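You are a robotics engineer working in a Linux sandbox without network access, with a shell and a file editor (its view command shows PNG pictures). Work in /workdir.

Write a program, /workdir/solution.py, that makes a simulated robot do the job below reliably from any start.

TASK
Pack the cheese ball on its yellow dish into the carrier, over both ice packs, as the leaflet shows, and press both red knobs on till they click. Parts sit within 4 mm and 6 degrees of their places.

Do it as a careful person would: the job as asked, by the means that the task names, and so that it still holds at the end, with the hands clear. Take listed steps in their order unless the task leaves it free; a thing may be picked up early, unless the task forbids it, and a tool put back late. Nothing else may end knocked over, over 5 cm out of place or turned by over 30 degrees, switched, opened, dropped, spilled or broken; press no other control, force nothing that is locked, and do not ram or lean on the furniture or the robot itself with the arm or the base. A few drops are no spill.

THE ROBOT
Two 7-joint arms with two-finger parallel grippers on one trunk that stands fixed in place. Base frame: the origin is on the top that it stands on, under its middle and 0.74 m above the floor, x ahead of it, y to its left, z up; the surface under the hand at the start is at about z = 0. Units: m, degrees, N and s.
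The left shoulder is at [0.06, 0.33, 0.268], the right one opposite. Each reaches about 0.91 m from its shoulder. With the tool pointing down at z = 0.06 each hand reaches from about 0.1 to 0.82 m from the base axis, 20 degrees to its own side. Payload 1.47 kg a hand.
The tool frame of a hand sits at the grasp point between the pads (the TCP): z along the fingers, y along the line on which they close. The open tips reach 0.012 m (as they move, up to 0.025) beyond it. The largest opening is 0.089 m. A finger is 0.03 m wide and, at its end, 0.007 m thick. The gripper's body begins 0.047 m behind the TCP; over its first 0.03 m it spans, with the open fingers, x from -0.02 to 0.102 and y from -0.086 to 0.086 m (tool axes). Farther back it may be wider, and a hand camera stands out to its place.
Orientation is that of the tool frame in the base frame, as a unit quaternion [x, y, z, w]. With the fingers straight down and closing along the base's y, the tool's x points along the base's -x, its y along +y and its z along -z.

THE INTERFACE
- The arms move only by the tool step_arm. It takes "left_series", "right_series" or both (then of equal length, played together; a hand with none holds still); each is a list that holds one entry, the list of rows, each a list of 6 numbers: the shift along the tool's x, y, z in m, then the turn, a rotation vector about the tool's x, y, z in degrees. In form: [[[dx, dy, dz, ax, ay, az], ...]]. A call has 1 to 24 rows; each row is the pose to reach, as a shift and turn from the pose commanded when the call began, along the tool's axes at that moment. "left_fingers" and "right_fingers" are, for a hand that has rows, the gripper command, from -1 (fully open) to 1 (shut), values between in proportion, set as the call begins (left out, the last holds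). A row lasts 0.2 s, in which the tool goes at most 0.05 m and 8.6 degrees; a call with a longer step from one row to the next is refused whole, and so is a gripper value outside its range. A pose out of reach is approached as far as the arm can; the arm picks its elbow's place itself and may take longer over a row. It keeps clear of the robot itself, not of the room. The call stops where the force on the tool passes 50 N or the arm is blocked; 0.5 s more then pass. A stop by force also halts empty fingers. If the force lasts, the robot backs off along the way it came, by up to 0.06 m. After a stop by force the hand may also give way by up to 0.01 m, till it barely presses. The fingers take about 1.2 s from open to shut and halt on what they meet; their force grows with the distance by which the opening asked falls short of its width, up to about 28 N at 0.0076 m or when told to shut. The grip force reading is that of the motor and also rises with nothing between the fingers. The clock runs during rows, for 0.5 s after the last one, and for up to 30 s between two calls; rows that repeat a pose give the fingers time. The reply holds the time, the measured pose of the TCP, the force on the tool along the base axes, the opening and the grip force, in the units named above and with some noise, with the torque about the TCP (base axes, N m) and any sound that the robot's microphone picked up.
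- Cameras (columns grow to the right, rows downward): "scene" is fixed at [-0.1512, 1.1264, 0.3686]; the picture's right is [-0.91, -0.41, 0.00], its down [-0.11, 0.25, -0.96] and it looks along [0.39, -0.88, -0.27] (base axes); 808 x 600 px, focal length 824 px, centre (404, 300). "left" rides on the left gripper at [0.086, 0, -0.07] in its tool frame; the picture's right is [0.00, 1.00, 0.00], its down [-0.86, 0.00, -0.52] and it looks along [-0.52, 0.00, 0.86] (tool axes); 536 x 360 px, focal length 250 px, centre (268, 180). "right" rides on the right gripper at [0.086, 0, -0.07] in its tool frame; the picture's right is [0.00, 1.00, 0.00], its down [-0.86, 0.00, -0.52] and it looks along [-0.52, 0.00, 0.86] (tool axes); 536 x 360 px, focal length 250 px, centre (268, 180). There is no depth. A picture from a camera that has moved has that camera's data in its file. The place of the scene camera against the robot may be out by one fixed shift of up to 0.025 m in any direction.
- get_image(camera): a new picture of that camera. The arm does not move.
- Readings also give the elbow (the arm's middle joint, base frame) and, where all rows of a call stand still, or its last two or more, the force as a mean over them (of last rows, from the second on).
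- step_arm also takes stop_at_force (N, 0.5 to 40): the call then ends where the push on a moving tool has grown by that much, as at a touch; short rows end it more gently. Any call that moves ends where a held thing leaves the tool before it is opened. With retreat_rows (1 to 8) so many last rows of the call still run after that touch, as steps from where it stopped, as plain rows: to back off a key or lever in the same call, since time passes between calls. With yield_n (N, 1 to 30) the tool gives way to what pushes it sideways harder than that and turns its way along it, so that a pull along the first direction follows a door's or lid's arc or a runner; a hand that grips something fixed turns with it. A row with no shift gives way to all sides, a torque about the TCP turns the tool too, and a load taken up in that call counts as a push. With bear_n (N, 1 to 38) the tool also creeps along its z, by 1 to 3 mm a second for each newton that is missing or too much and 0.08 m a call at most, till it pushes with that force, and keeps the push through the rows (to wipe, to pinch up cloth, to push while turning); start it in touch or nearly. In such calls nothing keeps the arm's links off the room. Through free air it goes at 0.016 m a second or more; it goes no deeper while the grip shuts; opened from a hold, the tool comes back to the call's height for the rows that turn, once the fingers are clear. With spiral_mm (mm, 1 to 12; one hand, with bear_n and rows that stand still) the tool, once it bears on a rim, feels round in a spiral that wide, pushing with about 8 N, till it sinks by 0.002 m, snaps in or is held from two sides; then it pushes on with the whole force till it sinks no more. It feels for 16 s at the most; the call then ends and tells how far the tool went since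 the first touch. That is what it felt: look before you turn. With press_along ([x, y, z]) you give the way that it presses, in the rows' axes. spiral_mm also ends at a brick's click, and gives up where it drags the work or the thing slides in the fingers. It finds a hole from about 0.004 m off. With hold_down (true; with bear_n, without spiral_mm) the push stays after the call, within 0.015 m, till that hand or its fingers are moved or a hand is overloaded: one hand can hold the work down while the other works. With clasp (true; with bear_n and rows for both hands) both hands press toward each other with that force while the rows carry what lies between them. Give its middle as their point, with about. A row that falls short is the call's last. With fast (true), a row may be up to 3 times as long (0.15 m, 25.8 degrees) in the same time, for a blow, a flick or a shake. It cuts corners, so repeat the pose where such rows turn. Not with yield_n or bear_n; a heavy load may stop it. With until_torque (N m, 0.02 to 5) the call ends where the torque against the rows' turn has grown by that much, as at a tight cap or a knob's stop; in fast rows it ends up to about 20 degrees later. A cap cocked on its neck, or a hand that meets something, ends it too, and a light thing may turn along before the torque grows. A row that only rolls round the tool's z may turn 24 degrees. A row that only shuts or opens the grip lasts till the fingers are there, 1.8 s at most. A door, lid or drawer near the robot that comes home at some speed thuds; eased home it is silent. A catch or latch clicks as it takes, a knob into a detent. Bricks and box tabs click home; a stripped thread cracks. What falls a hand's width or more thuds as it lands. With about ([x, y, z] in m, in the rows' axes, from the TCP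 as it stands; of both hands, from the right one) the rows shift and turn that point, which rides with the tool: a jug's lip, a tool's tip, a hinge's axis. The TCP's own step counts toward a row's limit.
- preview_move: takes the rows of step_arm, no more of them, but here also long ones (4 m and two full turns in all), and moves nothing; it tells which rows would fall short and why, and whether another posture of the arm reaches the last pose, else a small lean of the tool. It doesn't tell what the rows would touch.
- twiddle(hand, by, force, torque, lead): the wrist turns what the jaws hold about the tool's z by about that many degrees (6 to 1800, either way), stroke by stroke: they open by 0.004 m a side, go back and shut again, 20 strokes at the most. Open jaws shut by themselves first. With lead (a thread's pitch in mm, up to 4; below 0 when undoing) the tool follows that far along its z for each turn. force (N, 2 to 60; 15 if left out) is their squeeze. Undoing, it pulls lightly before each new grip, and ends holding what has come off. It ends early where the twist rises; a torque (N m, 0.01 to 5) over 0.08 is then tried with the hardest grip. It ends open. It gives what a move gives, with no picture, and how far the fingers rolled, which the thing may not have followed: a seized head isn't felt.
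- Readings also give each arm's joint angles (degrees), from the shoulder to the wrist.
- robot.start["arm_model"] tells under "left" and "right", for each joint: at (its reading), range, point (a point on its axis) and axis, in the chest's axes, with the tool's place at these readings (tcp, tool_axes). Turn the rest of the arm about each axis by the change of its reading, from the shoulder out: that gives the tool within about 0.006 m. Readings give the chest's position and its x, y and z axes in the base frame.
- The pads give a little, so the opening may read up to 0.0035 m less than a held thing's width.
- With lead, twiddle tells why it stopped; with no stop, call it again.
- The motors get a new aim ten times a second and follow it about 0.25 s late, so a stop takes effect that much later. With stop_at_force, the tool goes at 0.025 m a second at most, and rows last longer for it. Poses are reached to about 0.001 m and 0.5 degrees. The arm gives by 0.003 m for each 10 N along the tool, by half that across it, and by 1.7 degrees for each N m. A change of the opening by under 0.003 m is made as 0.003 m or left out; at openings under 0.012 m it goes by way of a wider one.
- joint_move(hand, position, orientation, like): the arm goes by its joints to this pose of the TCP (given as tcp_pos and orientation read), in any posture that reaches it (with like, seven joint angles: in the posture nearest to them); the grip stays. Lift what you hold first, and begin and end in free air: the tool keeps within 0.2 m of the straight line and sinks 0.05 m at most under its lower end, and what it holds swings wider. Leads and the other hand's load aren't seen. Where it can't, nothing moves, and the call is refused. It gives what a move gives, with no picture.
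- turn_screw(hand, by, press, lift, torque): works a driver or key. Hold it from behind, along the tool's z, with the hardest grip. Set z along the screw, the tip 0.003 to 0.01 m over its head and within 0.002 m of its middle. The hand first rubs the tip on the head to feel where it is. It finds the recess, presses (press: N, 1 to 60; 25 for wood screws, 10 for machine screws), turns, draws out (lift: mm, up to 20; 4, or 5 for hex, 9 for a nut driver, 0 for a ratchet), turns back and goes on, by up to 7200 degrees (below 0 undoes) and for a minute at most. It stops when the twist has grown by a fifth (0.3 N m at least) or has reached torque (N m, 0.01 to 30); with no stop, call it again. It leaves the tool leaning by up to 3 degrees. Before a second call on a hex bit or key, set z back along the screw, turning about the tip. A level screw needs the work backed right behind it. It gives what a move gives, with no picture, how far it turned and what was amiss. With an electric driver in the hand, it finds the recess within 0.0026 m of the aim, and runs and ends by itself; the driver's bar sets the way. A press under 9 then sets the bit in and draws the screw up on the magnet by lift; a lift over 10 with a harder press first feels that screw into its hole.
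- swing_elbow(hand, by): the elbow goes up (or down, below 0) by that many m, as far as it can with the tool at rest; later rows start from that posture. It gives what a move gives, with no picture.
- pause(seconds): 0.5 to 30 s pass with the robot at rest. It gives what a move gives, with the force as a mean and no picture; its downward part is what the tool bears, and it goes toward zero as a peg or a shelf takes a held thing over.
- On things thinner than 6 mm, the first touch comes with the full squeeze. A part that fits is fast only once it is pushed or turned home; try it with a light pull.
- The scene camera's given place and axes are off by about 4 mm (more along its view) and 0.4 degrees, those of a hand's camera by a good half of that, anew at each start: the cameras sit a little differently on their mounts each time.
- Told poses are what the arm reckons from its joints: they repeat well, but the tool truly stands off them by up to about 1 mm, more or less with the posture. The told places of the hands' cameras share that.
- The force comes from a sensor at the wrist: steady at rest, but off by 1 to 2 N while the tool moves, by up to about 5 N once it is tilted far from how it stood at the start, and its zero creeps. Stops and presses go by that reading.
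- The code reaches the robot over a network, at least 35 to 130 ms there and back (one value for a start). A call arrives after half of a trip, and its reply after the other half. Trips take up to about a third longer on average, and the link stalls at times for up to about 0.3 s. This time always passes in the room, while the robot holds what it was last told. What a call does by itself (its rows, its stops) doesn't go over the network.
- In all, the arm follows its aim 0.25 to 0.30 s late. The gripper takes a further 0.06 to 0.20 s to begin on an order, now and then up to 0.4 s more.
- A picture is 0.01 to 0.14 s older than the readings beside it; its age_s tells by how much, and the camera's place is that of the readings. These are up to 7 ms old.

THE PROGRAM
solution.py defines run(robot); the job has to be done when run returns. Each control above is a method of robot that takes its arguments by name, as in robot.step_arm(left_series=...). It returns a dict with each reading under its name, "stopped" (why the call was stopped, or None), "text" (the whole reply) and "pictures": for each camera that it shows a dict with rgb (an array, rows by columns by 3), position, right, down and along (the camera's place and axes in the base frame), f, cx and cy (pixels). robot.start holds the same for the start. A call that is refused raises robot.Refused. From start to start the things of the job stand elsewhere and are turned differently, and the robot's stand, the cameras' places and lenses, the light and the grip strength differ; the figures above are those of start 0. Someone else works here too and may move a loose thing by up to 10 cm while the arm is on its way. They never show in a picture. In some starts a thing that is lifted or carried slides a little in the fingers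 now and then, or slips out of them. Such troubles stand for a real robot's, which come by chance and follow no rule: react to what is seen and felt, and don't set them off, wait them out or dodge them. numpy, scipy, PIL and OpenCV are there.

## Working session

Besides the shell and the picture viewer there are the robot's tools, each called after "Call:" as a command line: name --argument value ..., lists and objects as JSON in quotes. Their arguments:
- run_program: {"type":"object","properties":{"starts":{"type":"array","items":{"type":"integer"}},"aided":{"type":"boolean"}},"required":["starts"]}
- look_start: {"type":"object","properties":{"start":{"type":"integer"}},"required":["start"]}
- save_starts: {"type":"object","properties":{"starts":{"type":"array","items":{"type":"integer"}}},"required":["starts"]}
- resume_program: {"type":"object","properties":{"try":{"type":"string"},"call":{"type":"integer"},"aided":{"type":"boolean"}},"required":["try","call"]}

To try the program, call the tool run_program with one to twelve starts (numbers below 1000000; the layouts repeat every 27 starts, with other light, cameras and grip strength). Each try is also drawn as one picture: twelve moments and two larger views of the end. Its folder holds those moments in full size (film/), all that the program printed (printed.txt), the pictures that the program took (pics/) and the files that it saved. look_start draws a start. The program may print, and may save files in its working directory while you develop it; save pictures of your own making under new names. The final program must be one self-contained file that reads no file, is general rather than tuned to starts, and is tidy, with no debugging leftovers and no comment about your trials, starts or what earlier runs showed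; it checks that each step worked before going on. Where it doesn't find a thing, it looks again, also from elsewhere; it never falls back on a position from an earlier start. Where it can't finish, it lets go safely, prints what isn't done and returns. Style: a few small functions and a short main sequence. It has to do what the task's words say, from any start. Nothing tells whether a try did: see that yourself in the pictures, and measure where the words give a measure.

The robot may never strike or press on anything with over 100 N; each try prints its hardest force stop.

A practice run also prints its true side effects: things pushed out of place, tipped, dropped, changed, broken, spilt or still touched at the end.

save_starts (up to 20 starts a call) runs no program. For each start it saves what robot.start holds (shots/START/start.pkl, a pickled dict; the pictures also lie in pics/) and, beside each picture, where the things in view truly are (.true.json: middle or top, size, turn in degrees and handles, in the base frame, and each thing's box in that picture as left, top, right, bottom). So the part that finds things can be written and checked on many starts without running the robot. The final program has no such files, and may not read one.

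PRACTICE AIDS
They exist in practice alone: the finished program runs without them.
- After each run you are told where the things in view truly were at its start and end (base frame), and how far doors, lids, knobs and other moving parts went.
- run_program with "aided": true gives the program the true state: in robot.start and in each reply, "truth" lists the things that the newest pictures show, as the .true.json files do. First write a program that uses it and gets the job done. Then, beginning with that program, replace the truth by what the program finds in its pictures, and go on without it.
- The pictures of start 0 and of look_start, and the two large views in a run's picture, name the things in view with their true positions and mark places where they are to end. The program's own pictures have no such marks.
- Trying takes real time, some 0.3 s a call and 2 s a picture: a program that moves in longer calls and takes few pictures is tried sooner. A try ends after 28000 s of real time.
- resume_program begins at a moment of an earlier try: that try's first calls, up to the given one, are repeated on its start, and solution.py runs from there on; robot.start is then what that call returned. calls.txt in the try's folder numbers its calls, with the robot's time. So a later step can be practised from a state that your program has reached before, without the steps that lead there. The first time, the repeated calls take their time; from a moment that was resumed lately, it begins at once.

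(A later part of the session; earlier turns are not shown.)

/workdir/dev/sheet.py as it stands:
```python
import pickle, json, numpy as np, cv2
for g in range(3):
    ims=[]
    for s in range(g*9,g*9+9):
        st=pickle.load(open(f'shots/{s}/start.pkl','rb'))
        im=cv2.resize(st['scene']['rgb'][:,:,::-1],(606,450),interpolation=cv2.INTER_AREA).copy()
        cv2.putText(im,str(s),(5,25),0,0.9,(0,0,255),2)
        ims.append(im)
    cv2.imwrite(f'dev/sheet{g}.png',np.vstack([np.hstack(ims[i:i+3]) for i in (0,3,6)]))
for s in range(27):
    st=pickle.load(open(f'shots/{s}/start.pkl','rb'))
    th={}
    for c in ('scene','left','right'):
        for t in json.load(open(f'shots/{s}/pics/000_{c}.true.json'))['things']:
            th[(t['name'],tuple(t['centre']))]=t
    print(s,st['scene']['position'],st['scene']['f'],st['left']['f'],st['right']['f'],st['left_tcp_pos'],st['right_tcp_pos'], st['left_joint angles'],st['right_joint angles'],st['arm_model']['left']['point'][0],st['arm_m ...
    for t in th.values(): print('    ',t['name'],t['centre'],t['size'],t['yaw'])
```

```bash
cd /workdir; python3 -c "
import pickle
s=pickle.load(open('shots/0/start.pkl','rb'))
print(list(s.keys()), list(s['pictures'].keys()))"; sed -i "s/st\['scene'\]/st['pictures']['scene']/g; s/st\['left'\]/st['pictures']['left']/g; s/st\['right'\]/st['pictures']['right']/g" dev/sheet.py; python3 dev/sheet.py
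```

```text
['stopped', 'text', 'clock', 'left_tcp_pos', 'left_orientation', 'left_wrist_force', 'left_wrist_torque', 'left_gripper_width', 'left_finger_force', 'left_joint angles', 'left_elbow', 'right_tcp_pos', 'right_orientation', 'right_wrist_force', 'right_wrist_torque', 'right_gripper_width', 'right_finger_force', 'right_joint angles', 'right_elbow', 'chest position', 'chest axes', 'pictures', 'arm_model'] ['scene', 'right', 'left']
0 [-0.1512  1.1264  0.3686] 824.2 249.8 249.8 [0.4182, 0.4854, 0.2588] [0.3883, -0.05, 0.3209] [-63.3, -20.4, 35.3, 128.3, 12.5, 69.1, 145.7] [36.3, -9.4, 3.8, 111.7, 0.7, 77.6, -140.1] [0.06, 0.33, 0.0] [0.06, -0.33, 0.0] [-0.0, 0.0001, 0.2682]
     carrier base [0.339, 0.118, 0.031] [0.298, 0.17, 0.061] 162.0
     ice pack [0.206, 0.345, 0.011] [0.15, 0.053, 0.022] -179.0
     ice pack [0.132, 0.533, 0.011] [0.15, 0.053, 0.022] 29.0
     carrier shelf [0.495, -0.294, 0.018] [0.209, 0.159, 0.036] 129.0
     cheese ball dish [0.263, -0.138, 0.047] [0.148, 0.114, 0.095] -107.0
     carrier dome [0.48, 0.496, 0.068] [0.297, 0.17, 0.137] -70.0
     locking knob [0.43, -0.063, 0.011] [0.024, 0.024, 0.022] -111.0
     leaflet [0.646, 0.099, 0.133] [0.42, 0.193, 0.265] -90.0
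1 [-0.0873  0.0991  1.2109] 824.2 249.8 249.8 [0.4257, 0.3477, 0.2864] [0.3868, -0.0607, 0.2934] [72.2, -47.0, -54.2, 126.2, -36.4, 86.7, -148.8] [35.3, -10.7, 3.9, 117.5, 0.7, 73.2, -141.1] [0.06, 0.33, 0.0] [0.06, -0.33, 0.0] [-0.0001, 0.0001, 0.268]
     carrier base [0.402, 0.068, 0.031] [0.298, 0.17, 0.061] -98.0
     ice pack [0.204, 0.16, 0.011] [0.15, 0.053, 0.022] -36.0
     ice pack [0.203, 0.453, 0.011] [0.15, 0.053, 0.022] 155.0
     carrier shelf [0.502, -0.28, 0.018] [0.209, 0.159, 0.036] -33.0
     cheese ball dish [0.127, -0.176, 0.047] [0.148, 0.114, 0.095] -175.0
     carrier dome [0.392, 0.472, 0.068] [0.297, 0.17, 0.137] -93.0
     locking knob [0.251, -0.044, 0.011] [0.024, 0.024, 0.022] 121.0
     locking knob [0.325, -0.173, 0.011] [0.024, 0.024, 0.022] -174.0
     leaflet [0.63, 0.126, 0.133] [0.42, 0.193, 0.265] -87.0
2 [-0.0711  0.1146  1.0746] 537.9 249.8 249.8 [0.4622, -0.0242, 0.2694] [0.0659, -0.624, 0.3384] [30.1, 11.8, 12.6, 95.8, -2.7, 72.7, -136.7] [-81.3, -36.3, -5.2, 130.7, -3.1, 85.4, 94.7] [0.06, 0.33, 0.0] [0.06, -0.33, 0.0] [0.0, -0.0001, 0.2681]
     carrier base [0.287, -0.138, 0.031] [0.298, 0.17, 0.061] -171.0
     ice pack [0.2, 0.087, 0.011] [0.15, 0.053, 0.022] -97.0
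     ice pack [0.057, 0.151, 0.011] [0.15, 0.053, 0.022] 124.0
     carrier shelf [0.397, -0.437, 0.018] [0.209, 0.159, 0.036] -86.0
     cheese ball dish [0.237, -0.444, 0.047] [0.148, 0.114, 0.095] -91.0
     carrier dome [0.357, 0.14, 0.068] [0.297, 0.17, 0.137] 87.0
     locking knob [0.191, -0.584, 0.011] [0.024, 0.024, 0.022] 14.0
     locking knob [0.118, -0.425, 0.011] [0.024, 0.024, 0.022] -20.0
     leaflet [0.586, -0.154, 0.133] [0.42, 0.193, 0.265] -90.0
3 [ 0.0017 -0.4036  1.2614] 583.6 249.8 249.8 [0.3889, -0.042, 0.3131] [0.0657, -0.6241, 0.2703] [39.0, 3.4, 9.8, 99.0, -0.6, 77.7, -131.1] [-87.2, -36.6, -1.4, 142.2, -0.8, 74.4, 92.0] [0.06, 0.33, 0.0] [0.06, -0.33, 0.0] [-0.0002, 0.0001, 0.2681]
     carrier base [0.404, -0.198, 0.031] [0.298, 0.17, 0.061] -99.0
     ice pack [0.222, -0.284, 0.011] [0.15, 0.053, 0.022] -64.0
     ice pack [0.101, 0.141, 0.011] [0.15, 0.053, 0.022] 124.0
     carrier shelf [0.529, -0.617, 0.018] [0.209, 0.159, 0.036] 64.0
     cheese ball dish [0.282, -0.46, 0.047] [0.148, 0.114, 0.095] -93.0
     carrier dome [0.408, 0.193, 0.068] [0.297, 0.17, 0.137] -69.0
     locking knob [0.118, -0.515, 0.011] [0.024, 0.024, 0.022] -171.0
     locking knob [0.233, -0.667, 0.011] [0.024, 0.024, 0.022] -90.0
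     leaflet [0.638, -0.212, 0.133] [0.42, 0.193, 0.265] -91.0
4 [-0.0818  0.0125  0.7683] 398.2 249.8 249.8 [0.3503, 0.1755, 0.3365] [0.4297, -0.1723, 0.2946] [65.5, -33.9, -27.2, 125.8, -14.9, 85.2, -136.3] [49.9, -16.4, -23.5, 121.4, -6.7, 73.9, -151.0] [0.06, 0.33, 0.0] [0.06, -0.33, 0.0] [0.0001, 0.0, 0.2681]
     carrier base [0.255, 0.059, 0.031] [0.298, 0.17, 0.061] 32.0
     ice pack [0.231, 0.302, 0.011] [0.15, 0.053, 0.022] 137.0
     ice pack [0.223, 0.482, 0.011] [0.15, 0.053, 0.022] -7.0
     carrier shelf [0.407, -0.233, 0.018] [0.209, 0.159, 0.036] 94.0
     cheese ball dish [0.184, -0.178, 0.047] [0.148, 0.114, 0.095] -11.0
     carrier dome [0.489, 0.48, 0.068] [0.297, 0.17, 0.137] 84.0
     locking knob [0.212, -0.339, 0.011] [0.024, 0.024, 0.022] -138.0
     locking knob [0.396, -0.446, 0.011] [0.024, 0.024, 0.022] -117.0
     leaflet [0.636, 0.096, 0.133] [0.42, 0.193, 0.265] -90.0
5 [-0.0798  0.0363  1.1493] 632.8 249.8 249.8 [0.463, 0.0023, 0.2587] [0.4653, -0.439, 0.2793] [27.6, 8.7, 12.4, 101.5, -1.9, 70.0, -139.4] [-64.8, -16.2, 44.5, 120.1, 11.9, 72.0, 154.8] [0.06, 0.33, 0.0] [0.06, -0.33, 0.0] [-0.0001, 0.0001, 0.2679]
     carrier base [0.401, 0.009, 0.031] [0.298, 0.17, 0.061] -87.0
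     ice pack [0.23, -0.077, 0.011] [0.15, 0.053, 0.022] -86.0
     ice pack [0.106, 0.191, 0.011] [0.15, 0.053, 0.022] -129.0
     carrier shelf [0.414, -0.275, 0.018] [0.209, 0.159, 0.036] -84.0
     cheese ball dish [0.213, -0.269, 0.047] [0.148, 0.114, 0.095] 160.0
     carrier dome [0.341, 0.351, 0.068] [0.297, 0.17, 0.137] -89.0
     locking knob [0.407, -0.494, 0.011] [0.024, 0.024, 0.022] 118.0
     leaflet [0.636, -0.004, 0.133] [0.42, 0.193, 0.265] -90.0
6 [-0.0642 -0.3474  1.1938] 617.9 249.8 249.8 [0.4913, -0.0469, 0.2246] [0.0668, -0.6238, 0.3213] [31.6, 20.3, 11.5, 91.6, -4.4, 68.5, -135.9] [-84.7, -36.4, -2.9, 133.7, -1.7, 82.8, 93.0] [0.06, 0.33, 0.0] [0.06, -0.33, 0.0] [0.0001, 0.0001, 0.2681]
     carrier base [0.304, -0.224, 0.031] [0.298, 0.17, 0.061] 5.0
     ice pack [0.203, 0.034, 0.011] [0.15, 0.053, 0.022] 16.0
     ice pack [0.166, 0.2, 0.011] [0.15, 0.053, 0.022] 27.0
     carrier shelf [0.56, -0.573, 0.018] [0.209, 0.159, 0.036] 134.0
     cheese ball dish [0.189, -0.583, 0.047] [0.148, 0.114, 0.095] -87.0
     carrier dome [0.491, 0.195, 0.068] [0.297, 0.17, 0.137] 137.0
     locking knob [0.31, -0.729, 0.011] [0.024, 0.024, 0.022] 37.0
     locking knob [0.222, -0.367, 0.011] [0.024, 0.024, 0.022] -11.0
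     leaflet [0.636, -0.204, 0.133] [0.42, 0.193, 0.265] -90.0
7 [-0.0824 -0.0058  0.7671] 301.3 249.8 249.8 [0.3882, -0.0521, 0.2973] [0.3991, -0.484, 0.354] [44.0, 4.7, 5.6, 99.9, -0.5, 75.2, -130.3] [-65.3, -25.0, 31.8, 116.3, 13.0, 85.4, 143.0] [0.06, 0.33, 0.0] [0.06, -0.33, 0.0] [0.0, 0.0001, 0.2681]
     carrier base [0.369, -0.11, 0.031] [0.298, 0.17, 0.061] -88.0
     ice pack [0.11, -0.027, 0.011] [0.15, 0.053, 0.022] -95.0
     ice pack [0.146, 0.174, 0.011] [0.15, 0.053, 0.022] 104.0
     carrier shelf [0.512, -0.489, 0.018] [0.209, 0.159, 0.036] -12.0
     cheese ball dish [0.201, -0.22, 0.047] [0.148, 0.114, 0.095] 93.0
     carrier dome [0.428, 0.283, 0.068] [0.297, 0.17, 0.137] -6.0
     locking knob [0.314, -0.464, 0.011] [0.024, 0.024, 0.022] -21.0
     leaflet [0.636, -0.104, 0.133] [0.42, 0.193, 0.265] -90.0
8 [-0.0872 -0.0199  0.7651] 332.9 249.8 249.8 [0.3865, -0.064, 0.3311] [0.3322, -0.446, 0.3542] [45.3, 6.5, 5.5, 92.2, -0.6, 81.2, -129.1] [-53.1, -38.3, 20.0, 127.1, 12.2, 89.4, 142.7] [0.06, 0.33, 0.0] [0.06, -0.33, 0.0] [0.0, -0.0001, 0.2681]
     carrier base [0.409, -0.052, 0.031] [0.298, 0.17, 0.061] -87.0
     ice pack [0.159, 0.029, 0.011] [0.15, 0.053, 0.022] 163.0
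     ice pack [0.189, 0.176, 0.011] [0.15, 0.053, 0.022] -96.0
     carrier shelf [0.419, -0.396, 0.018] [0.209, 0.159, 0.036] -91.0
     cheese ball dish [0.152, -0.545, 0.047] [0.148, 0.114, 0.095] 9.0
     carrier dome [0.471, 0.309, 0.068] [0.297, 0.17, 0.137] -177.0
     locking knob [0.442, -0.566, 0.011] [0.024, 0.024, 0.022] 120.0
     locking knob [0.256, -0.241, 0.011] [0.024, 0.024, 0.022] -53.0
     leaflet [0.643, -0.094, 0.133] [0.42, 0.193, 0.265] -90.0
9 [-0.0879  0.0241  0.7656] 332.2 249.8 249.8 [0.4009, 0.2314, 0.2717] [0.3854, -0.0675, 0.3085] [80.6, -41.7, -49.6, 131.0, -30.9, 80.4, -135.1] [37.2, -11.8, 1.5, 116.2, 0.3, 75.7, -141.3] [0.06, 0.33, 0.0] [0.06, -0.33, 0.0] [0.0001, 0.0, 0.268]
     carrier base [0.4, 0.181, 0.031] [0.298, 0.17, 0.061] -87.0
     ice pack [0.16, 0.153, 0.011] [0.15, 0.053, 0.022] 46.0
     ice pack [0.213, 0.379, 0.011] [0.15, 0.053, 0.022] -104.0
     carrier shelf [0.519, -0.244, 0.018] [0.209, 0.159, 0.036] -158.0
     cheese ball dish [0.219, -0.086, 0.047] [0.148, 0.114, 0.095] -142.0
     carrier dome [0.368, 0.513, 0.068] [0.297, 0.17, 0.137] 86.0
     locking knob [0.298, -0.37, 0.011] [0.024, 0.024, 0.022] 163.0
     locking knob [0.253, -0.297, 0.011] [0.024, 0.024, 0.022] 13.0
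     leaflet [0.632, 0.11, 0.133] [0.42, 0.193, 0.265] -95.0
10 [-0.1468 -0.2775  1.4644] 824.2 249.8 249.8 [0.4619, -0.028, 0.3309] [0.0663, -0.6235, 0.265] [31.4, 12.3, 12.0, 85.1, -2.5, 82.9, -136.6] [-85.2, -36.7, -2.9, 143.1, -1.8, 73.6, 93.0] [0.06, 0.33, 0.0] [0.06, -0.33, 0.0] [0.0001, -0.0001, 0.2679]
     carrier base [0.418, -0.185, 0.031] [0.298, 0.17, 0.061] -86.0
     ice pack [0.17, -0.022, 0.011] [0.15, 0.053, 0.022] -3.0
     ice pack [0.239, 0.114, 0.011] [0.15, 0.053, 0.022] -92.0
     carrier shelf [0.505, -0.542, 0.018] [0.209, 0.159, 0.036] -76.0
     cheese ball dish [0.263, -0.453, 0.047] [0.148, 0.114, 0.095] -16.0
     carrier dome [0.529, 0.206, 0.068] [0.297, 0.17, 0.137] -15.0
     locking knob [0.13, -0.573, 0.011] [0.024, 0.024, 0.022] 86.0
     locking knob [0.402, -0.724, 0.011] [0.024, 0.024, 0.022] -160.0
     leaflet [0.641, -0.175, 0.133] [0.42, 0.193, 0.265] -89.0
11 [ 0.0048 -0.2895  1.2492] 682.1 249.8 249.8 [0.4624, -0.0138, 0.3047] [0.0661, -0.6237, 0.2761] [25.3, 10.3, 16.9, 92.2, -2.9, 78.0, -137.4] [-87.1, -36.8, -1.3, 141.4, -0.8, 75.4, 92.0] [0.06, 0.33, 0.0] [0.06, -0.33, 0.0] [-0.0001, 0.0001, 0.2679]
     carrier base [0.355, -0.191, 0.031] [0.298, 0.17, 0.061] -171.0
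     ice pack [0.19, -0.006, 0.011] [0.15, 0.053, 0.022] 21.0
     ice pack [0.155, 0.181, 0.011] [0.15, 0.053, 0.022] 163.0
     carrier shelf [0.527, -0.636, 0.018] [0.209, 0.159, 0.036] 8.0
     cheese ball dish [0.293, -0.425, 0.047] [0.148, 0.114, 0.095] 36.0
     carrier dome [0.471, 0.199, 0.068] [0.297, 0.17, 0.137] 136.0
     locking knob [0.356, -0.56, 0.011] [0.024, 0.024, 0.022] -154.0
     locking knob [0.165, -0.548, 0.011] [0.024, 0.024, 0.022] 79.0
     leaflet [0.636, -0.204, 0.133] [0.42, 0.193, 0.265] -90.0
12 [-0.0797  0.0217  0.7721] 361.1 249.8 249.8 [0.464, 0.4714, 0.2688] [0.463, 0.0041, 0.3011] [-63.6, -12.5, 40.8, 120.1, 8.7, 69.7, 153.6] [30.0, 8.7, 10.5, 94.5, -1.6, 76.8, -139.3] [0.06, 0.33, 0.0] [0.06, -0.33, 0.0] [0.0002, -0.0001, 0.2679]
     carrier base [0.382, 0.049, 0.031] [0.298, 0.17, 0.061] -90.0
     ice pack [0.193, 0.326, 0.011] [0.15, 0.053, 0.022] -138.0
     carrier shelf [0.388, -0.273, 0.018] [0.209, 0.159, 0.036] -167.0
     cheese ball dish [0.189, 0.079, 0.047] [0.148, 0.114, 0.095] -165.0
     carrier dome [0.526, 0.398, 0.068] [0.297, 0.17, 0.137] 155.0
     locking knob [0.259, -0.083, 0.011] [0.024, 0.024, 0.022] 164.0
     locking knob [0.236, -0.358, 0.011] [0.024, 0.024, 0.022] 128.0
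     leaflet [0.628, 0.017, 0.133] [0.42, 0.193, 0.265] -91.0
13 [ 0.024  -0.4492  1.1762] 564.9 249.8 249.8 [0.4543, -0.088, 0.2797] [0.1525, -0.6092, 0.3542] [35.2, 20.0, 14.4, 83.3, -5.0, 77.3, -130.2] [-69.3, -35.4, -1.6, 127.7, -0.9, 87.8, 109.5] [0.06, 0.33, 0.0] [0.06, -0.33, 0.0] [-0.0, 0.0, 0.268]
     carrier base [0.325, -0.144, 0.031] [0.298, 0.17, 0.061] 1.0
     ice pack [0.268, 0.117, 0.011] [0.15, 0.053, 0.022] -93.0
     ice pack [0.144, 0.158, 0.011] [0.15, 0.053, 0.022] 47.0
     carrier shelf [0.452, -0.513, 0.018] [0.209, 0.159, 0.036] 102.0
     cheese ball dish [0.205, -0.368, 0.047] [0.148, 0.114, 0.095] 92.0
     carrier dome [0.424, 0.273, 0.068] [0.297, 0.17, 0.137] -80.0
     locking knob [0.197, -0.533, 0.011] [0.024, 0.024, 0.022] -90.0
     locking knob [0.148, -0.485, 0.011] [0.024, 0.024, 0.022] -57.0
     leaflet [0.623, -0.12, 0.133] [0.42, 0.193, 0.265] -92.0
14 [-0.0824 -0.0101  0.7675] 366.0 249.8 249.8 [0.3894, -0.0358, 0.3363] [0.4061, -0.5059, 0.2799] [43.9, 2.8, 4.2, 95.8, -0.1, 81.5, -131.7] [-68.2, -21.9, 35.6, 125.8, 13.1, 72.7, 141.5] [0.06, 0.33, 0.0] [0.06, -0.33, 0.0] [0.0001, -0.0001, 0.268]
     carrier base [0.396, -0.125, 0.031] [0.298, 0.17, 0.061] -84.0
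     ice pack [0.122, -0.066, 0.011] [0.15, 0.053, 0.022] -120.0
     ice pack [0.253, 0.208, 0.011] [0.15, 0.053, 0.022] -2.0
     carrier shelf [0.589, -0.48, 0.018] [0.209, 0.159, 0.036] -75.0
     cheese ball dish [0.198, -0.308, 0.047] [0.148, 0.114, 0.095] 72.0
     carrier dome [0.437, 0.256, 0.068] [0.297, 0.17, 0.137] -90.0
     locking knob [0.403, -0.4, 0.011] [0.024, 0.024, 0.022] 72.0
     leaflet [0.65, -0.109, 0.133] [0.42, 0.193, 0.265] -90.0
15 [-0.0825 -0.0078  0.7672] 316.9 249.8 249.8 [0.3908, -0.0283, 0.321] [0.3782, -0.5375, 0.2474] [-12.7, 3.2, 61.7, 99.8, -2.9, 78.7, -130.4] [-55.9, -19.3, 20.5, 131.9, 7.2, 66.4, 140.6] [0.06, 0.33, 0.0] [0.06, -0.33, 0.0] [-0.0, -0.0002, 0.268]
     carrier base [0.376, -0.109, 0.031] [0.298, 0.17, 0.061] -92.0
     ice pack [0.175, 0.117, 0.011] [0.15, 0.053, 0.022] 172.0
     ice pack [0.209, 0.279, 0.011] [0.15, 0.053, 0.022] -31.0
     carrier shelf [0.39, -0.484, 0.018] [0.209, 0.159, 0.036] -43.0
     cheese ball dish [0.182, -0.18, 0.047] [0.148, 0.114, 0.095] 164.0
     carrier dome [0.426, 0.263, 0.068] [0.297, 0.17, 0.137] -88.0
     locking knob [0.347, -0.3, 0.011] [0.024, 0.024, 0.022] -36.0
     leaflet [0.642, -0.124, 0.133] [0.42, 0.193, 0.265] -91.0
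16 [-0.0963  0.1744  1.1114] 555.8 249.8 249.8 [0.3736, 0.1194, 0.3047] [0.412, -0.2112, 0.315] [60.5, -21.7, -22.3, 124.0, -8.3, 76.1, -138.3] [28.0, -21.2, -7.8, 123.4, -2.9, 77.6, -158.6] [0.06, 0.33, 0.0] [0.06, -0.33, 0.0] [0.0001, -0.0001, 0.2679]
     carrier base [0.367, 0.048, 0.031] [0.298, 0.17, 0.061] -92.0
     ice pack [0.225, 0.225, 0.011] [0.15, 0.053, 0.022] 84.0
     ice pack [0.16, 0.507, 0.011] [0.15, 0.053, 0.022] 61.0
     carrier shelf [0.508, -0.25, 0.018] [0.209, 0.159, 0.036] 20.0
     cheese ball dish [0.248, -0.381, 0.047] [0.148, 0.114, 0.095] -79.0
     carrier dome [0.389, 0.381, 0.068] [0.297, 0.17, 0.137] -86.0
     locking knob [0.291, -0.267, 0.011] [0.024, 0.024, 0.022] 166.0
     locking knob [0.282, -0.149, 0.011] [0.024, 0.024, 0.022] -79.0
     leaflet [0.635, 0.108, 0.133] [0.42, 0.193, 0.265] -87.0
17 [0.0264 0.8594 0.4115] 685.3 249.8 249.8 [0.3449, 0.1859, 0.3526] [0.3748, -0.1121, 0.3364] [58.3, -33.8, -22.1, 124.3, -12.2, 87.7, -139.8] [47.9, -19.0, -11.0, 117.9, -3.6, 80.8, -141.9] [0.06, 0.33, 0.0] [0.06, -0.33, 0.0] [-0.0001, 0.0001, 0.268]
     carrier base [0.394, 0.016, 0.031] [0.298, 0.17, 0.061] -84.0
     ice pack [0.226, 0.119, 0.011] [0.15, 0.053, 0.022] 96.0
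     ice pack [0.225, 0.384, 0.011] [0.15, 0.053, 0.022] -45.0
     carrier shelf [0.255, -0.411, 0.018] [0.209, 0.159, 0.036] -114.0
     cheese ball dish [0.14, -0.068, 0.047] [0.148, 0.114, 0.095] -67.0
     carrier dome [0.572, 0.346, 0.068] [0.297, 0.17, 0.137] -177.0
     locking knob [0.256, -0.212, 0.011] [0.024, 0.024, 0.022] 102.0
     locking knob [0.352, -0.215, 0.011] [0.024, 0.024, 0.022] -60.0
     leaflet [0.625, -0.042, 0.133] [0.42, 0.193, 0.265] -86.0
18 [-0.1072 -0.0534  1.1752] 793.5 249.8 249.8 [0.3857, -0.0673, 0.341] [0.3861, -0.491, 0.3242] [45.0, 7.1, 6.2, 89.9, -0.8, 83.0, -128.7] [-61.5, -26.2, 27.9, 123.0, 12.2, 80.6, 142.0] [0.06, 0.33, 0.0] [0.06, -0.33, 0.0] [0.0001, -0.0002, 0.2681]
     carrier base [0.409, -0.094, 0.031] [0.298, 0.17, 0.061] -80.0
     ice pack [0.199, -0.026, 0.011] [0.15, 0.053, 0.022] 141.0
     ice pack [0.074, 0.143, 0.011] [0.15, 0.053, 0.022] -5.0
     carrier shelf [0.413, -0.434, 0.018] [0.209, 0.159, 0.036] -169.0
     cheese ball dish [0.187, -0.478, 0.047] [0.148, 0.114, 0.095] 133.0
     carrier dome [0.413, 0.293, 0.068] [0.297, 0.17, 0.137] -87.0
     locking knob [0.227, -0.18, 0.011] [0.024, 0.024, 0.022] 172.0
     locking knob [0.251, -0.246, 0.011] [0.024, 0.024, 0.022] -136.0
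     leaflet [0.636, -0.104, 0.133] [0.42, 0.193, 0.265] -90.0
19 [-0.0426 -0.22    1.1252] 679.9 249.8 249.8 [0.5065, -0.0162, 0.2551] [0.4052, -0.3477, 0.2935] [21.3, 18.6, 19.8, 89.7, -6.5, 72.7, -137.9] [-53.1, -35.4, 38.7, 130.1, 21.6, 79.8, 156.0] [0.06, 0.33, 0.0] [0.06, -0.33, 0.0] [0.0002, -0.0002, 0.2681]
     carrier base [0.409, -0.089, 0.031] [0.298, 0.17, 0.061] -84.0
     ice pack [0.241, 0.122, 0.011] [0.15, 0.053, 0.022] -83.0
     ice pack [0.099, 0.169, 0.011] [0.15, 0.053, 0.022] 46.0
     carrier shelf [0.38, -0.442, 0.018] [0.209, 0.159, 0.036] 173.0
     cheese ball dish [0.137, -0.128, 0.047] [0.148, 0.114, 0.095] 26.0
     carrier dome [0.467, 0.301, 0.068] [0.297, 0.17, 0.137] -164.0
     locking knob [0.419, -0.571, 0.011] [0.024, 0.024, 0.022] 27.0
     leaflet [0.634, -0.125, 0.133] [0.42, 0.193, 0.265] -91.0
20 [-0.1151 -0.1415  1.1781] 756.5 249.8 249.8 [0.3712, 0.125, 0.3] [0.4054, -0.2229, 0.3317] [60.3, -22.6, -22.6, 125.5, -8.8, 75.7, -138.4] [77.6, -35.7, -44.2, 120.9, -24.0, 86.7, -139.0] [0.06, 0.33, 0.0] [0.06, -0.33, 0.0] [0.0, 0.0001, 0.268]
     carrier base [0.402, -0.002, 0.031] [0.298, 0.17, 0.061] -91.0
     ice pack [0.131, 0.113, 0.011] [0.15, 0.053, 0.022] 84.0
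     ice pack [0.171, 0.317, 0.011] [0.15, 0.053, 0.022] -73.0
     carrier shelf [0.469, -0.429, 0.018] [0.209, 0.159, 0.036] -165.0
     cheese ball dish [0.193, -0.07, 0.047] [0.148, 0.114, 0.095] 16.0
     carrier dome [0.392, 0.356, 0.068] [0.297, 0.17, 0.137] 108.0
     locking knob [0.221, -0.447, 0.011] [0.024, 0.024, 0.022] 90.0
     locking knob [0.126, -0.227, 0.011] [0.024, 0.024, 0.022] 123.0
     leaflet [0.605, -0.05, 0.133] [0.42, 0.193, 0.265] -89.0
21 [-0.1342 -0.2976  1.195 ] 657.7 249.8 249.8 [0.4622, -0.023, 0.2746] [0.0661, -0.6237, 0.3487] [30.2, 11.5, 12.4, 95.3, -2.5, 73.4, -137.0] [-81.4, -35.9, -5.1, 128.8, -3.0, 87.0, 94.7] [0.06, 0.33, 0.0] [0.06, -0.33, 0.0] [-0.0, -0.0, 0.268]
     carrier base [0.418, -0.205, 0.031] [0.298, 0.17, 0.061] -92.0
     ice pack [0.24, -0.235, 0.011] [0.15, 0.053, 0.022] -66.0
     ice pack [0.131, 0.146, 0.011] [0.15, 0.053, 0.022] 75.0
     carrier shelf [0.532, -0.571, 0.018] [0.209, 0.159, 0.036] 1.0
     cheese ball dish [0.301, -0.476, 0.047] [0.148, 0.114, 0.095] 69.0
     carrier dome [0.395, 0.193, 0.068] [0.297, 0.17, 0.137] -92.0
     locking knob [0.081, -0.504, 0.011] [0.024, 0.024, 0.022] -48.0
     locking knob [0.301, -0.641, 0.011] [0.024, 0.024, 0.022] -12.0
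     leaflet [0.633, -0.19, 0.133] [0.42, 0.193, 0.265] -91.0
22 [-0.0454  1.035   0.6849] 715.7 249.8 249.8 [0.3442, 0.185, 0.3488] [0.4477, -0.1154, 0.2449] [62.6, -34.7, -25.0, 124.7, -13.9, 87.8, -137.7] [29.5, -5.6, -0.5, 120.3, 0.0, 65.3, -151.0] [0.06, 0.33, 0.0] [0.06, -0.33, 0.0] [0.0001, -0.0, 0.2681]
     carrier base [0.31, 0.058, 0.031] [0.298, 0.17, 0.061] -179.0
     ice pack [0.203, 0.282, 0.011] [0.15, 0.053, 0.022] 148.0
     ice pack [0.156, 0.523, 0.011] [0.15, 0.053, 0.022] 40.0
     carrier shelf [0.446, -0.253, 0.018] [0.209, 0.159, 0.036] -22.0
     carrier dome [0.473, 0.503, 0.068] [0.297, 0.17, 0.137] 49.0
     locking knob [0.234, -0.27, 0.011] [0.024, 0.024, 0.022] 177.0
     locking knob [0.317, -0.083, 0.011] [0.024, 0.024, 0.022] 66.0
     leaflet [0.602, 0.095, 0.133] [0.42, 0.193, 0.265] -90.0
23 [-0.0566  0.1215  1.1346] 677.4 249.8 249.8 [0.4335, 0.3173, 0.273] [0.3886, -0.0487, 0.2833] [47.4, -26.5, -38.4, 129.0, -16.8, 73.0, -162.9] [36.1, -8.8, 4.1, 117.3, 0.7, 71.5, -140.0] [0.06, 0.33, 0.0] [0.06, -0.33, 0.0] [-0.0, -0.0003, 0.2682]
     carrier base [0.402, 0.169, 0.031] [0.298, 0.17, 0.061] 84.0
     ice pack [0.208, 0.202, 0.011] [0.15, 0.053, 0.022] -51.0
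     ice pack [0.243, 0.474, 0.011] [0.15, 0.053, 0.022] 174.0
     carrier shelf [0.446, -0.273, 0.018] [0.209, 0.159, 0.036] -100.0
     cheese ball dish [0.203, -0.132, 0.047] [0.148, 0.114, 0.095] 157.0
     carrier dome [0.529, 0.517, 0.068] [0.297, 0.17, 0.137] 20.0
     locking knob [0.169, -0.311, 0.011] [0.024, 0.024, 0.022] -104.0
     locking knob [0.211, -0.017, 0.011] [0.024, 0.024, 0.022] 121.0
     leaflet [0.637, 0.136, 0.133] [0.42, 0.193, 0.265] -90.0
24 [-0.9333  2.5397  0.9372] 824.2 249.8 249.8 [0.4332, 0.1626, 0.2891] [0.437, -0.1523, 0.244] [39.6, -13.8, -13.9, 120.9, -3.4, 72.6, -152.8] [83.5, -18.4, -52.9, 125.1, -15.9, 67.1, -141.6] [0.06, 0.33, 0.0] [0.06, -0.33, 0.0] [-0.0, -0.0001, 0.2681]
     carrier base [0.37, 0.053, 0.031] [0.298, 0.17, 0.061] -94.0
     ice pack [0.147, 0.041, 0.011] [0.15, 0.053, 0.022] -99.0
     ice pack [0.223, 0.386, 0.011] [0.15, 0.053, 0.022] -23.0
     carrier shelf [0.516, -0.344, 0.018] [0.209, 0.159, 0.036] 118.0
     cheese ball dish [0.272, -0.319, 0.047] [0.148, 0.114, 0.095] -90.0
     carrier dome [0.42, 0.384, 0.068] [0.297, 0.17, 0.137] -88.0
     locking knob [0.497, -0.088, 0.011] [0.024, 0.024, 0.022] -82.0
     leaflet [0.637, 0.099, 0.133] [0.42, 0.193, 0.265] -87.0
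25 [-0.0856  0.      0.7643] 322.0 249.8 249.8 [0.3855, -0.0682, 0.3136] [0.1526, -0.609, 0.3471] [45.4, 6.9, 5.8, 94.6, -0.7, 78.5, -128.8] [-61.8, -36.0, -6.8, 129.0, -4.0, 86.9, 112.9] [0.06, 0.33, 0.0] [0.06, -0.33, 0.0] [-0.0, -0.0001, 0.268]
     carrier base [0.416, -0.081, 0.031] [0.298, 0.17, 0.061] -96.0
     ice pack [0.183, -0.138, 0.011] [0.15, 0.053, 0.022] 155.0
     ice pack [0.07, 0.18, 0.011] [0.15, 0.053, 0.022] 61.0
     carrier shelf [0.584, -0.486, 0.018] [0.209, 0.159, 0.036] -123.0
     cheese ball dish [0.226, -0.368, 0.047] [0.148, 0.114, 0.095] 175.0
     carrier dome [0.385, 0.295, 0.068] [0.297, 0.17, 0.137] -63.0
     locking knob [0.353, -0.504, 0.011] [0.024, 0.024, 0.022] -50.0
     locking knob [0.304, -0.555, 0.011] [0.024, 0.024, 0.022] 5.0
     leaflet [0.645, -0.082, 0.133] [0.42, 0.193, 0.265] -90.0
26 [-0.1045 -0.322   1.4549] 824.2 249.8 249.8 [0.4542, -0.0882, 0.263] [0.3842, -0.4664, 0.3263] [46.7, 19.6, 0.0, 85.8, 0.0, 74.5, -133.3] [-60.3, -29.2, 28.9, 124.3, 13.8, 82.0, 143.5] [0.06, 0.33, 0.0] [0.06, -0.33, 0.0] [0.0001, -0.0002, 0.268]
     carrier base [0.41, -0.197, 0.031] [0.298, 0.17, 0.061] -83.0
     ice pack [0.222, -0.064, 0.011] [0.15, 0.053, 0.022] -74.0
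     ice pack [0.157, 0.154, 0.011] [0.15, 0.053, 0.022] -23.0
     carrier shelf [0.482, -0.544, 0.018] [0.209, 0.159, 0.036] -106.0
     cheese ball dish [0.235, -0.483, 0.047] [0.148, 0.114, 0.095] 28.0
     carrier dome [0.478, 0.162, 0.068] [0.297, 0.17, 0.137] 176.0
     locking knob [0.271, -0.752, 0.011] [0.024, 0.024, 0.022] -159.0
     leaflet [0.636, -0.204, 0.133] [0.42, 0.193, 0.265] -90.0
```

View /workdir/dev/sheet0.png

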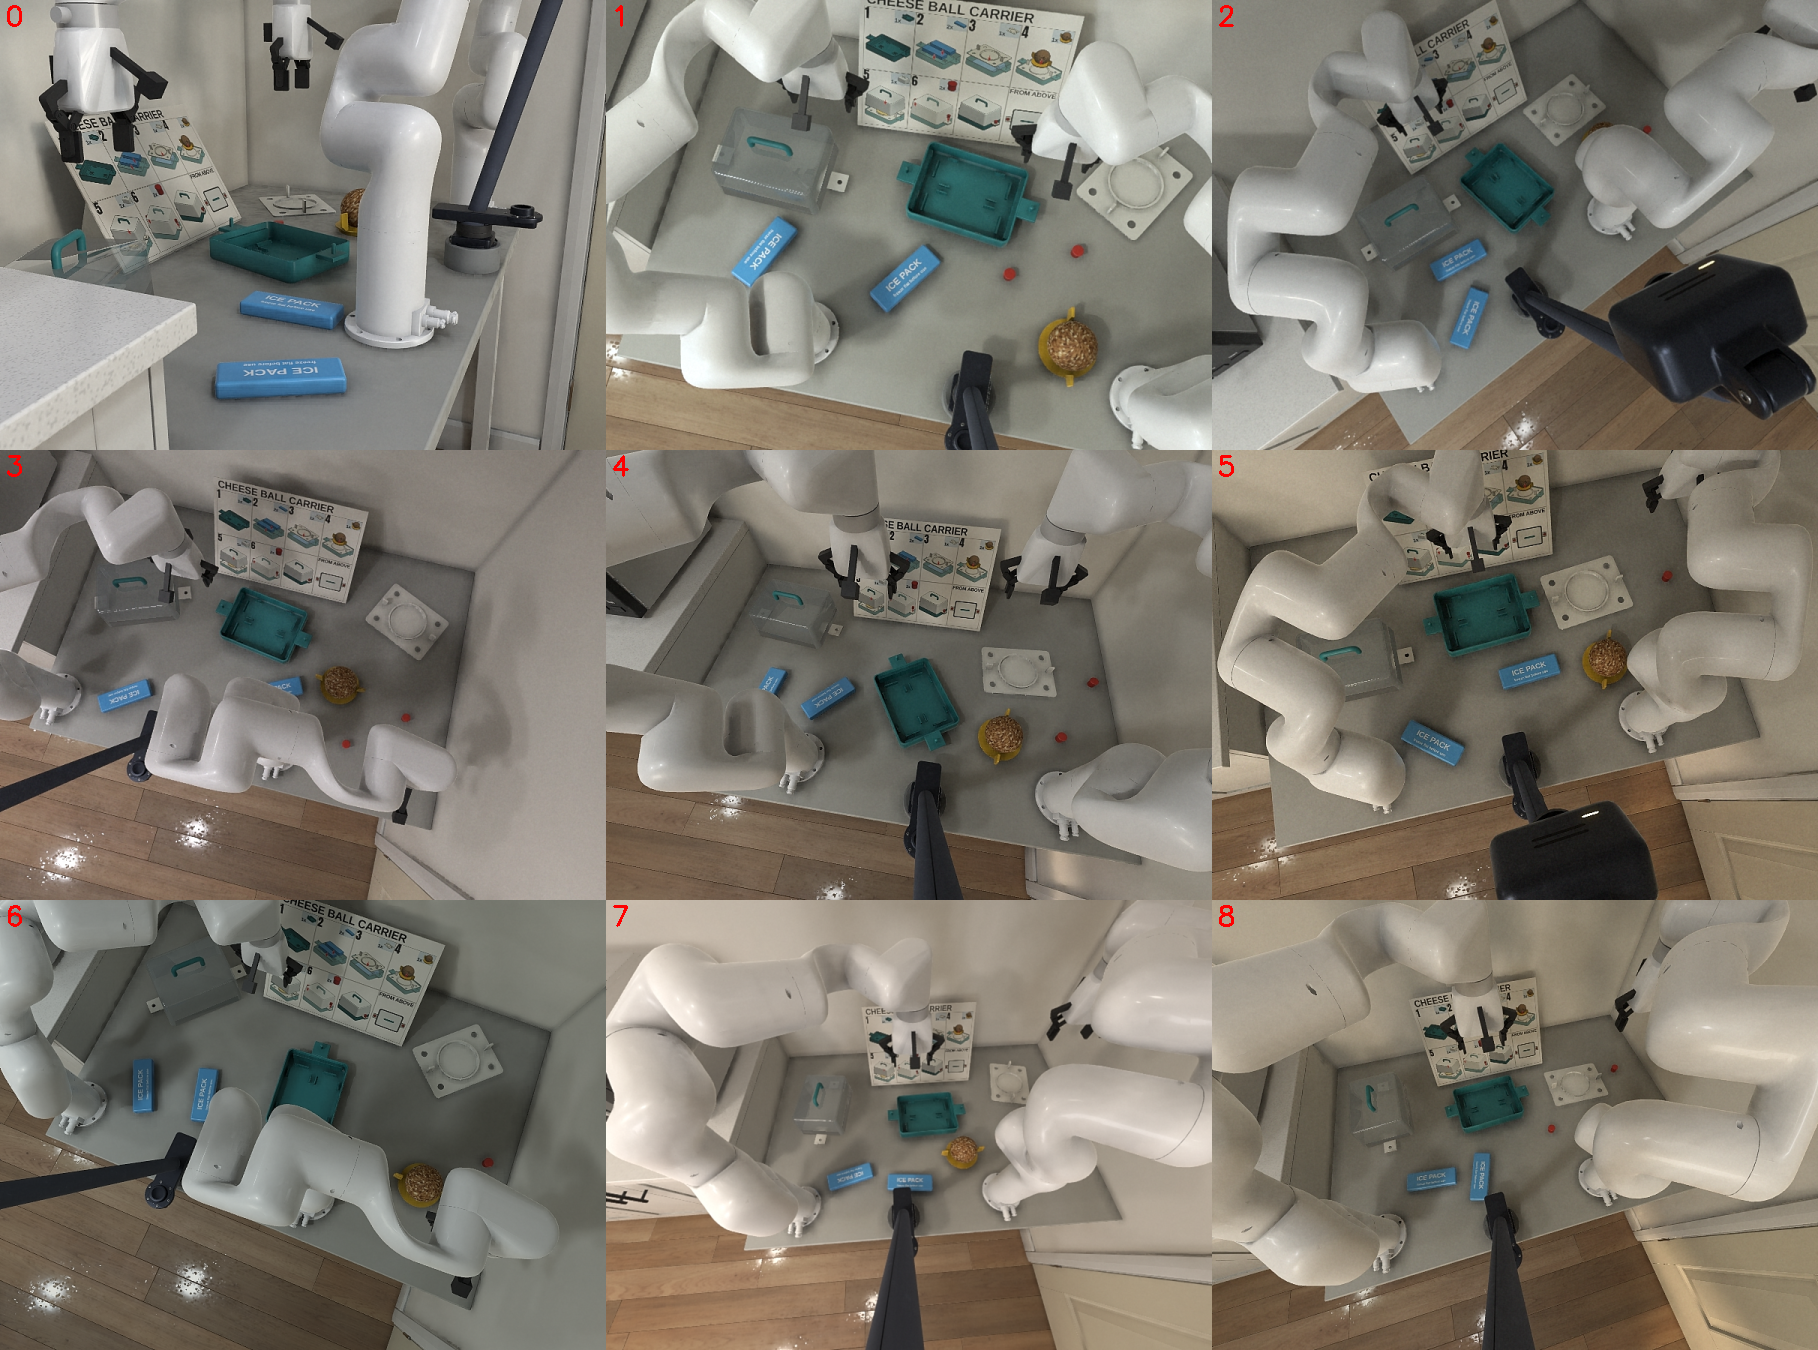

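```bash
cd /workdir; cat > dev/lib0.py <<'E'
import numpy as np, cv2, pickle
from scipy.spatial.transform import Rotation as Rot

def down(yaw, pitch=0.0):
    return Rot.from_euler('z', yaw, degrees=True) * Rot.from_quat([0,1,0,0]) * Rot.from_euler('y', pitch, degrees=True)

class Arm:
    def __init__(s, robot, side):
        s.robot, s.side = robot, side
        s.take(robot.start)
        s.p, s.R = s.mp, s.mR
    def take(s, r):
        s.r = r
        s.mp = np.array(r[s.side+'_tcp_pos']); s.mR = Rot.from_quat(r[s.side+'_orientation'])
        s.q = r[s.side+'_joint angles']
    def rows(s, p, R, step=0.04, turn=8.0):
        d = s.R.inv().apply(np.array(p)-s.p); v = (s.R.inv()*R).as_rotvec(degrees=True)
        n = max(1, int(np.ceil(max(np.linalg.norm(d)/step, np.linalg.norm(v)/turn))))
        return [[*map(float,d*k/n), *map(float,v*k/n)] for k in range(1,n+1)]
    def go(s, p, R=None, step=0.04, fingers=None, **kw):
        R = R if R is not None else s.R
        rows = s.rows(p, R, step)[:24]
        a = {s.side+'_series':[rows]}
        if fingers is not None: a[s.side+'_fingers']=fingers
        r = s.robot.step_arm(**a, **kw)
        s.take(r)
        if r['stopped']: s.p, s.R = s.mp, s.mR
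        else:
            s.p = s.p + s.R.apply(rows[-1][:3]); s.R = s.R*Rot.from_rotvec(rows[-1][3:], degrees=True)
        print(s.side, 'go', np.round(p,4), '->', s.mp, np.round((s.mR*R.inv()).as_rotvec(degrees=True),1), s.q, r['stopped'], r[s.side+'_wrist_force'], r['clock'], list(r.get('pictures',{})))
        return r
    def jm(s, p, R, like=None):
        kw = {} if like is None else {'like':like}
        r = s.robot.joint_move(hand=s.side, position=list(map(float,p)), orientation=list(map(float,R.as_quat())), **kw)
        s.take(r); s.p, s.R = s.mp, s.mR
        print(s.side, 'jm', np.round(p,4), '->', s.mp, s.q, r['stopped'], r['clock'])
        return r
    def pic(s, name=None):
        r = s.robot.get_image(camera=s.side)
        return r['pictures'][s.side]
def look(target, yaw, dist, pitch=-31.0):
    R = down(yaw, pitch)
    along = R.apply([-0.5153,0,0.857])
    return np.array(target)-along*dist-R.apply([0.086,0,-0.07]), R
E
cat dev/lib0.py > solution.py; cat >> solution.py <<'E'
def run(robot):
    print(robot.start['truth'])
    L, Rt = Arm(robot,'left'), Arm(robot,'right')
    print(down(0,20).apply([0,0,1]), down(0,20).apply([-0.5153,0,0.857]))
    r=Rt.go([0.40,-0.06,0.26])
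    print(r['text'])
    Rt.go([0.42,0.22,0.26], down(0,-15)) if False else None
    L.go([0.3,0.45,0.3])
    for y in (0.02,0.12,0.22):
        Rt.go([0.48,y,0.22], down(0,-15)); Rt.pic()
        Rt.go([0.48,y,0.12], down(0,-15)); Rt.pic()
        Rt.go([0.48,y,0.22], down(0,-15))
    # base
    Rt.go([0.40,0.068,0.16], down(0)); Rt.pic()
    Rt.go([0.37,0.068,0.16], down(0,31)); Rt.pic()
    Rt.go([0.37,-0.05,0.11], down(0,10)); Rt.pic()
    Rt.go([0.37,-0.05,0.2], down(0,0))
    # shelf
    Rt.go([0.49,-0.28,0.12], down(0,0)); Rt.pic()
    Rt.go([0.45,-0.28,0.15], down(0,31)); Rt.pic()
    Rt.go([0.36,-0.28,0.08], down(0,-20)); Rt.pic()
    Rt.go([0.325,-0.173,0.05], down(0,0)); Rt.pic()
    Rt.go([0.28,-0.173,0.04], down(0,-20)); Rt.pic()
    Rt.go([0.28,-0.173,0.2], down(0,0))
    Rt.go([0.22,-0.1,0.16], down(90,0)); Rt.pic()
    L.go([0.39,0.47,0.2]); L.pic()
    L.go([0.36,0.47,0.25], down(0,31)); L.pic()
    L.go([0.36,0.33,0.2], down(0,0)); L.pic()
    L.go([0.36,0.33,0.25], down(60,0)); L.pic()
    L.go([0.36,0.30,0.15], down(80,-15)); L.pic()
    robot.get_image(camera='scene')
E
```

```text
(no output)
```

Call:
run_program --starts '[1]' --aided true

```text
start 1: the program ran to its end; ended at 47 s after 48 calls; force stops 0; side effects: none; picture: runs/004_start1/film.png
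truly, at the start (base frame, m): carrier base middle [0.402, 0.068, 0.031], turned -98.0 degrees; ice pack middle [0.204, 0.16, 0.011], turned -36.0 degrees; ice pack middle [0.203, 0.453, 0.011], turned 155.0 degrees; carrier shelf middle [0.502, -0.28, 0.018], turned -33.0 degrees; cheese ball dish middle [0.127, -0.176, 0.047], turned -175.0 degrees; carrier dome middle [0.392, 0.472, 0.068], turned -93.0 degrees; locking knob middle [0.251, -0.044, 0.011], turned 121.0 degrees; locking knob middle [0.325, -0.173, 0.011], turned -174.0 degrees; leaflet middle [0.63, 0.126, 0.133], turned -87.0 degrees
truly, at the end (base frame, m): carrier base middle [0.402, 0.068, 0.031], turned -98.0 degrees; ice pack middle [0.204, 0.16, 0.011], turned -36.0 degrees; ice pack middle [0.203, 0.453, 0.011], turned 155.0 degrees; carrier shelf middle [0.502, -0.28, 0.018], turned -33.0 degrees; cheese ball dish middle [0.126, -0.177, 0.047], turned -175.0 degrees; carrier dome middle [0.392, 0.472, 0.068], turned -93.0 degrees; locking knob middle [0.251, -0.044, 0.011], turned 121.0 degrees; locking knob middle [0.325, -0.173, 0.011], turned -174.0 degrees; leaflet middle [0.63, 0.126, 0.133], turned -87.0 degrees
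 0.0, 0.4] 19.3 []
right go [0.37  0.068 0.16 ] -> [0.3704 0.069  0.1612] [ 0.2 -0.1  0.2] [29.7, 29.0, 16.3, 90.9, 13.7, 83.5, -139.0] None [0.5, 0.7, 0.8] 20.8 []
right go [ 0.37 -0.05  0.11] -> [ 0.3701 -0.0494  0.1109] [ 0.2 -0.1  0.1] [25.9, 5.5, 13.5, 130.2, 6.5, 52.2, -145.0] None [-0.1, 0.0, 0.4] 22.3 []
right go [ 0.37 -0.05  0.2 ] -> [ 0.3704 -0.0492  0.2009] [ 0.3  0.  -0.1] [26.9, -8.3, 14.7, 130.4, 2.7, 57.4, -140.0] None [0.0, -0.1, -0.1] 23.7 []
right go [ 0.49 -0.28  0.12] -> [ 0.4908 -0.2798  0.1199] [0.  0.1 0. ] [11.1, 2.3, -4.5, 133.6, 0.3, 44.2, -173.6] None [0.1, 0.2, 0.1] 25.9 []
right go [ 0.45 -0.28  0.15] -> [ 0.4506 -0.2799  0.1499] [ 0. -0.  0.] [5.5, 15.9, 0.1, 109.4, 2.8, 85.6, -175.4] None [0.1, 0.0, 0.7] 28.2 []
right go [ 0.36 -0.28  0.08] -> [ 0.3597 -0.2802  0.0791] [ 0.1 -0.  -0.1] [5.2, -24.9, 4.4, 177.7, -10.4, 7.5, -160.4] None [0.1, 0.4, -0.1] 30.6 []
right go [ 0.325 -0.173  0.05 ] -> [ 0.3247 -0.1724  0.0497] [0.2 0.  0.1] [22.6, -9.0, 8.7, 161.8, 3.3, 27.1, -151.8] None [0.1, -0.4, 0.4] 32.0 []
right go [ 0.28  -0.173  0.04 ] -> [ 0.2818 -0.1721  0.0398] [ 0.5  1.4 -0. ] [48.0, -16.9, -20.4, 173.9, -70.6, 14.7, -84.3] None [2.9, 0.4, 9.4] 34.4 []
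right go [ 0.28  -0.173  0.2  ] -> [ 0.2807 -0.1624  0.0448] [ -0.7 -18.5   0.5] [51.5, -17.6, -19.1, 173.0, -64.1, 17.9, -87.2] stopped in row 2 (right hand): the arm was blocked (forearm on something outside); the commanded pose is now the measured one [0.1, -0.1, -0.2] 36.2 []
right go [ 0.22 -0.1   0.16] -> [ 0.2781 -0.1474  0.0498] [ 13.  -14.4 -84.4] [55.5, -17.7, -19.3, 171.9, -58.3, 19.2, -93.8] stopped in row 3 (right hand): the arm was blocked (forearm on something outside); the commanded pose is now the measured one [0.1, -0.1, -0.4] 38.1 []
left go [0.39 0.47 0.2 ] -> [0.3901 0.4706 0.1992] [-0.1  0.2  0. ] [60.7, -63.3, -64.2, 136.4, -53.5, 86.9, -157.8] None [0.0, -0.4, 0.0] 39.7 []
left go [0.36 0.47 0.25] -> [0.3596 0.4701 0.2497] [-0.1 -0.1 -0.1] [80.1, -45.3, -76.2, 112.7, -35.2, 113.1, -163.1] None [0.1, -0.1, 0.2] 41.2 []
left go [0.36 0.33 0.2 ] -> [0.3595 0.3297 0.2004] [ 0.2  0.2 -0.2] [65.5, -58.5, -52.7, 147.6, -43.5, 80.8, -140.3] None [0.2, 0.2, 0.0] 42.8 []
left go [0.36 0.33 0.25] -> [0.3595 0.33   0.2501] [ 0.2 -0.   0. ] [53.5, -49.0, -40.7, 142.6, -30.0, 80.0, -90.2] None [0.0, -0.2, 0.0] 45.2 []
left go [0.36 0.3  0.15] -> [0.3598 0.3    0.149 ] [ 0.3 -0.2 -0. ] [51.3, -31.6, -34.8, 154.7, -37.7, 61.3, -57.6] None [0.0, -0.4, 0.0] 46.7 []
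```

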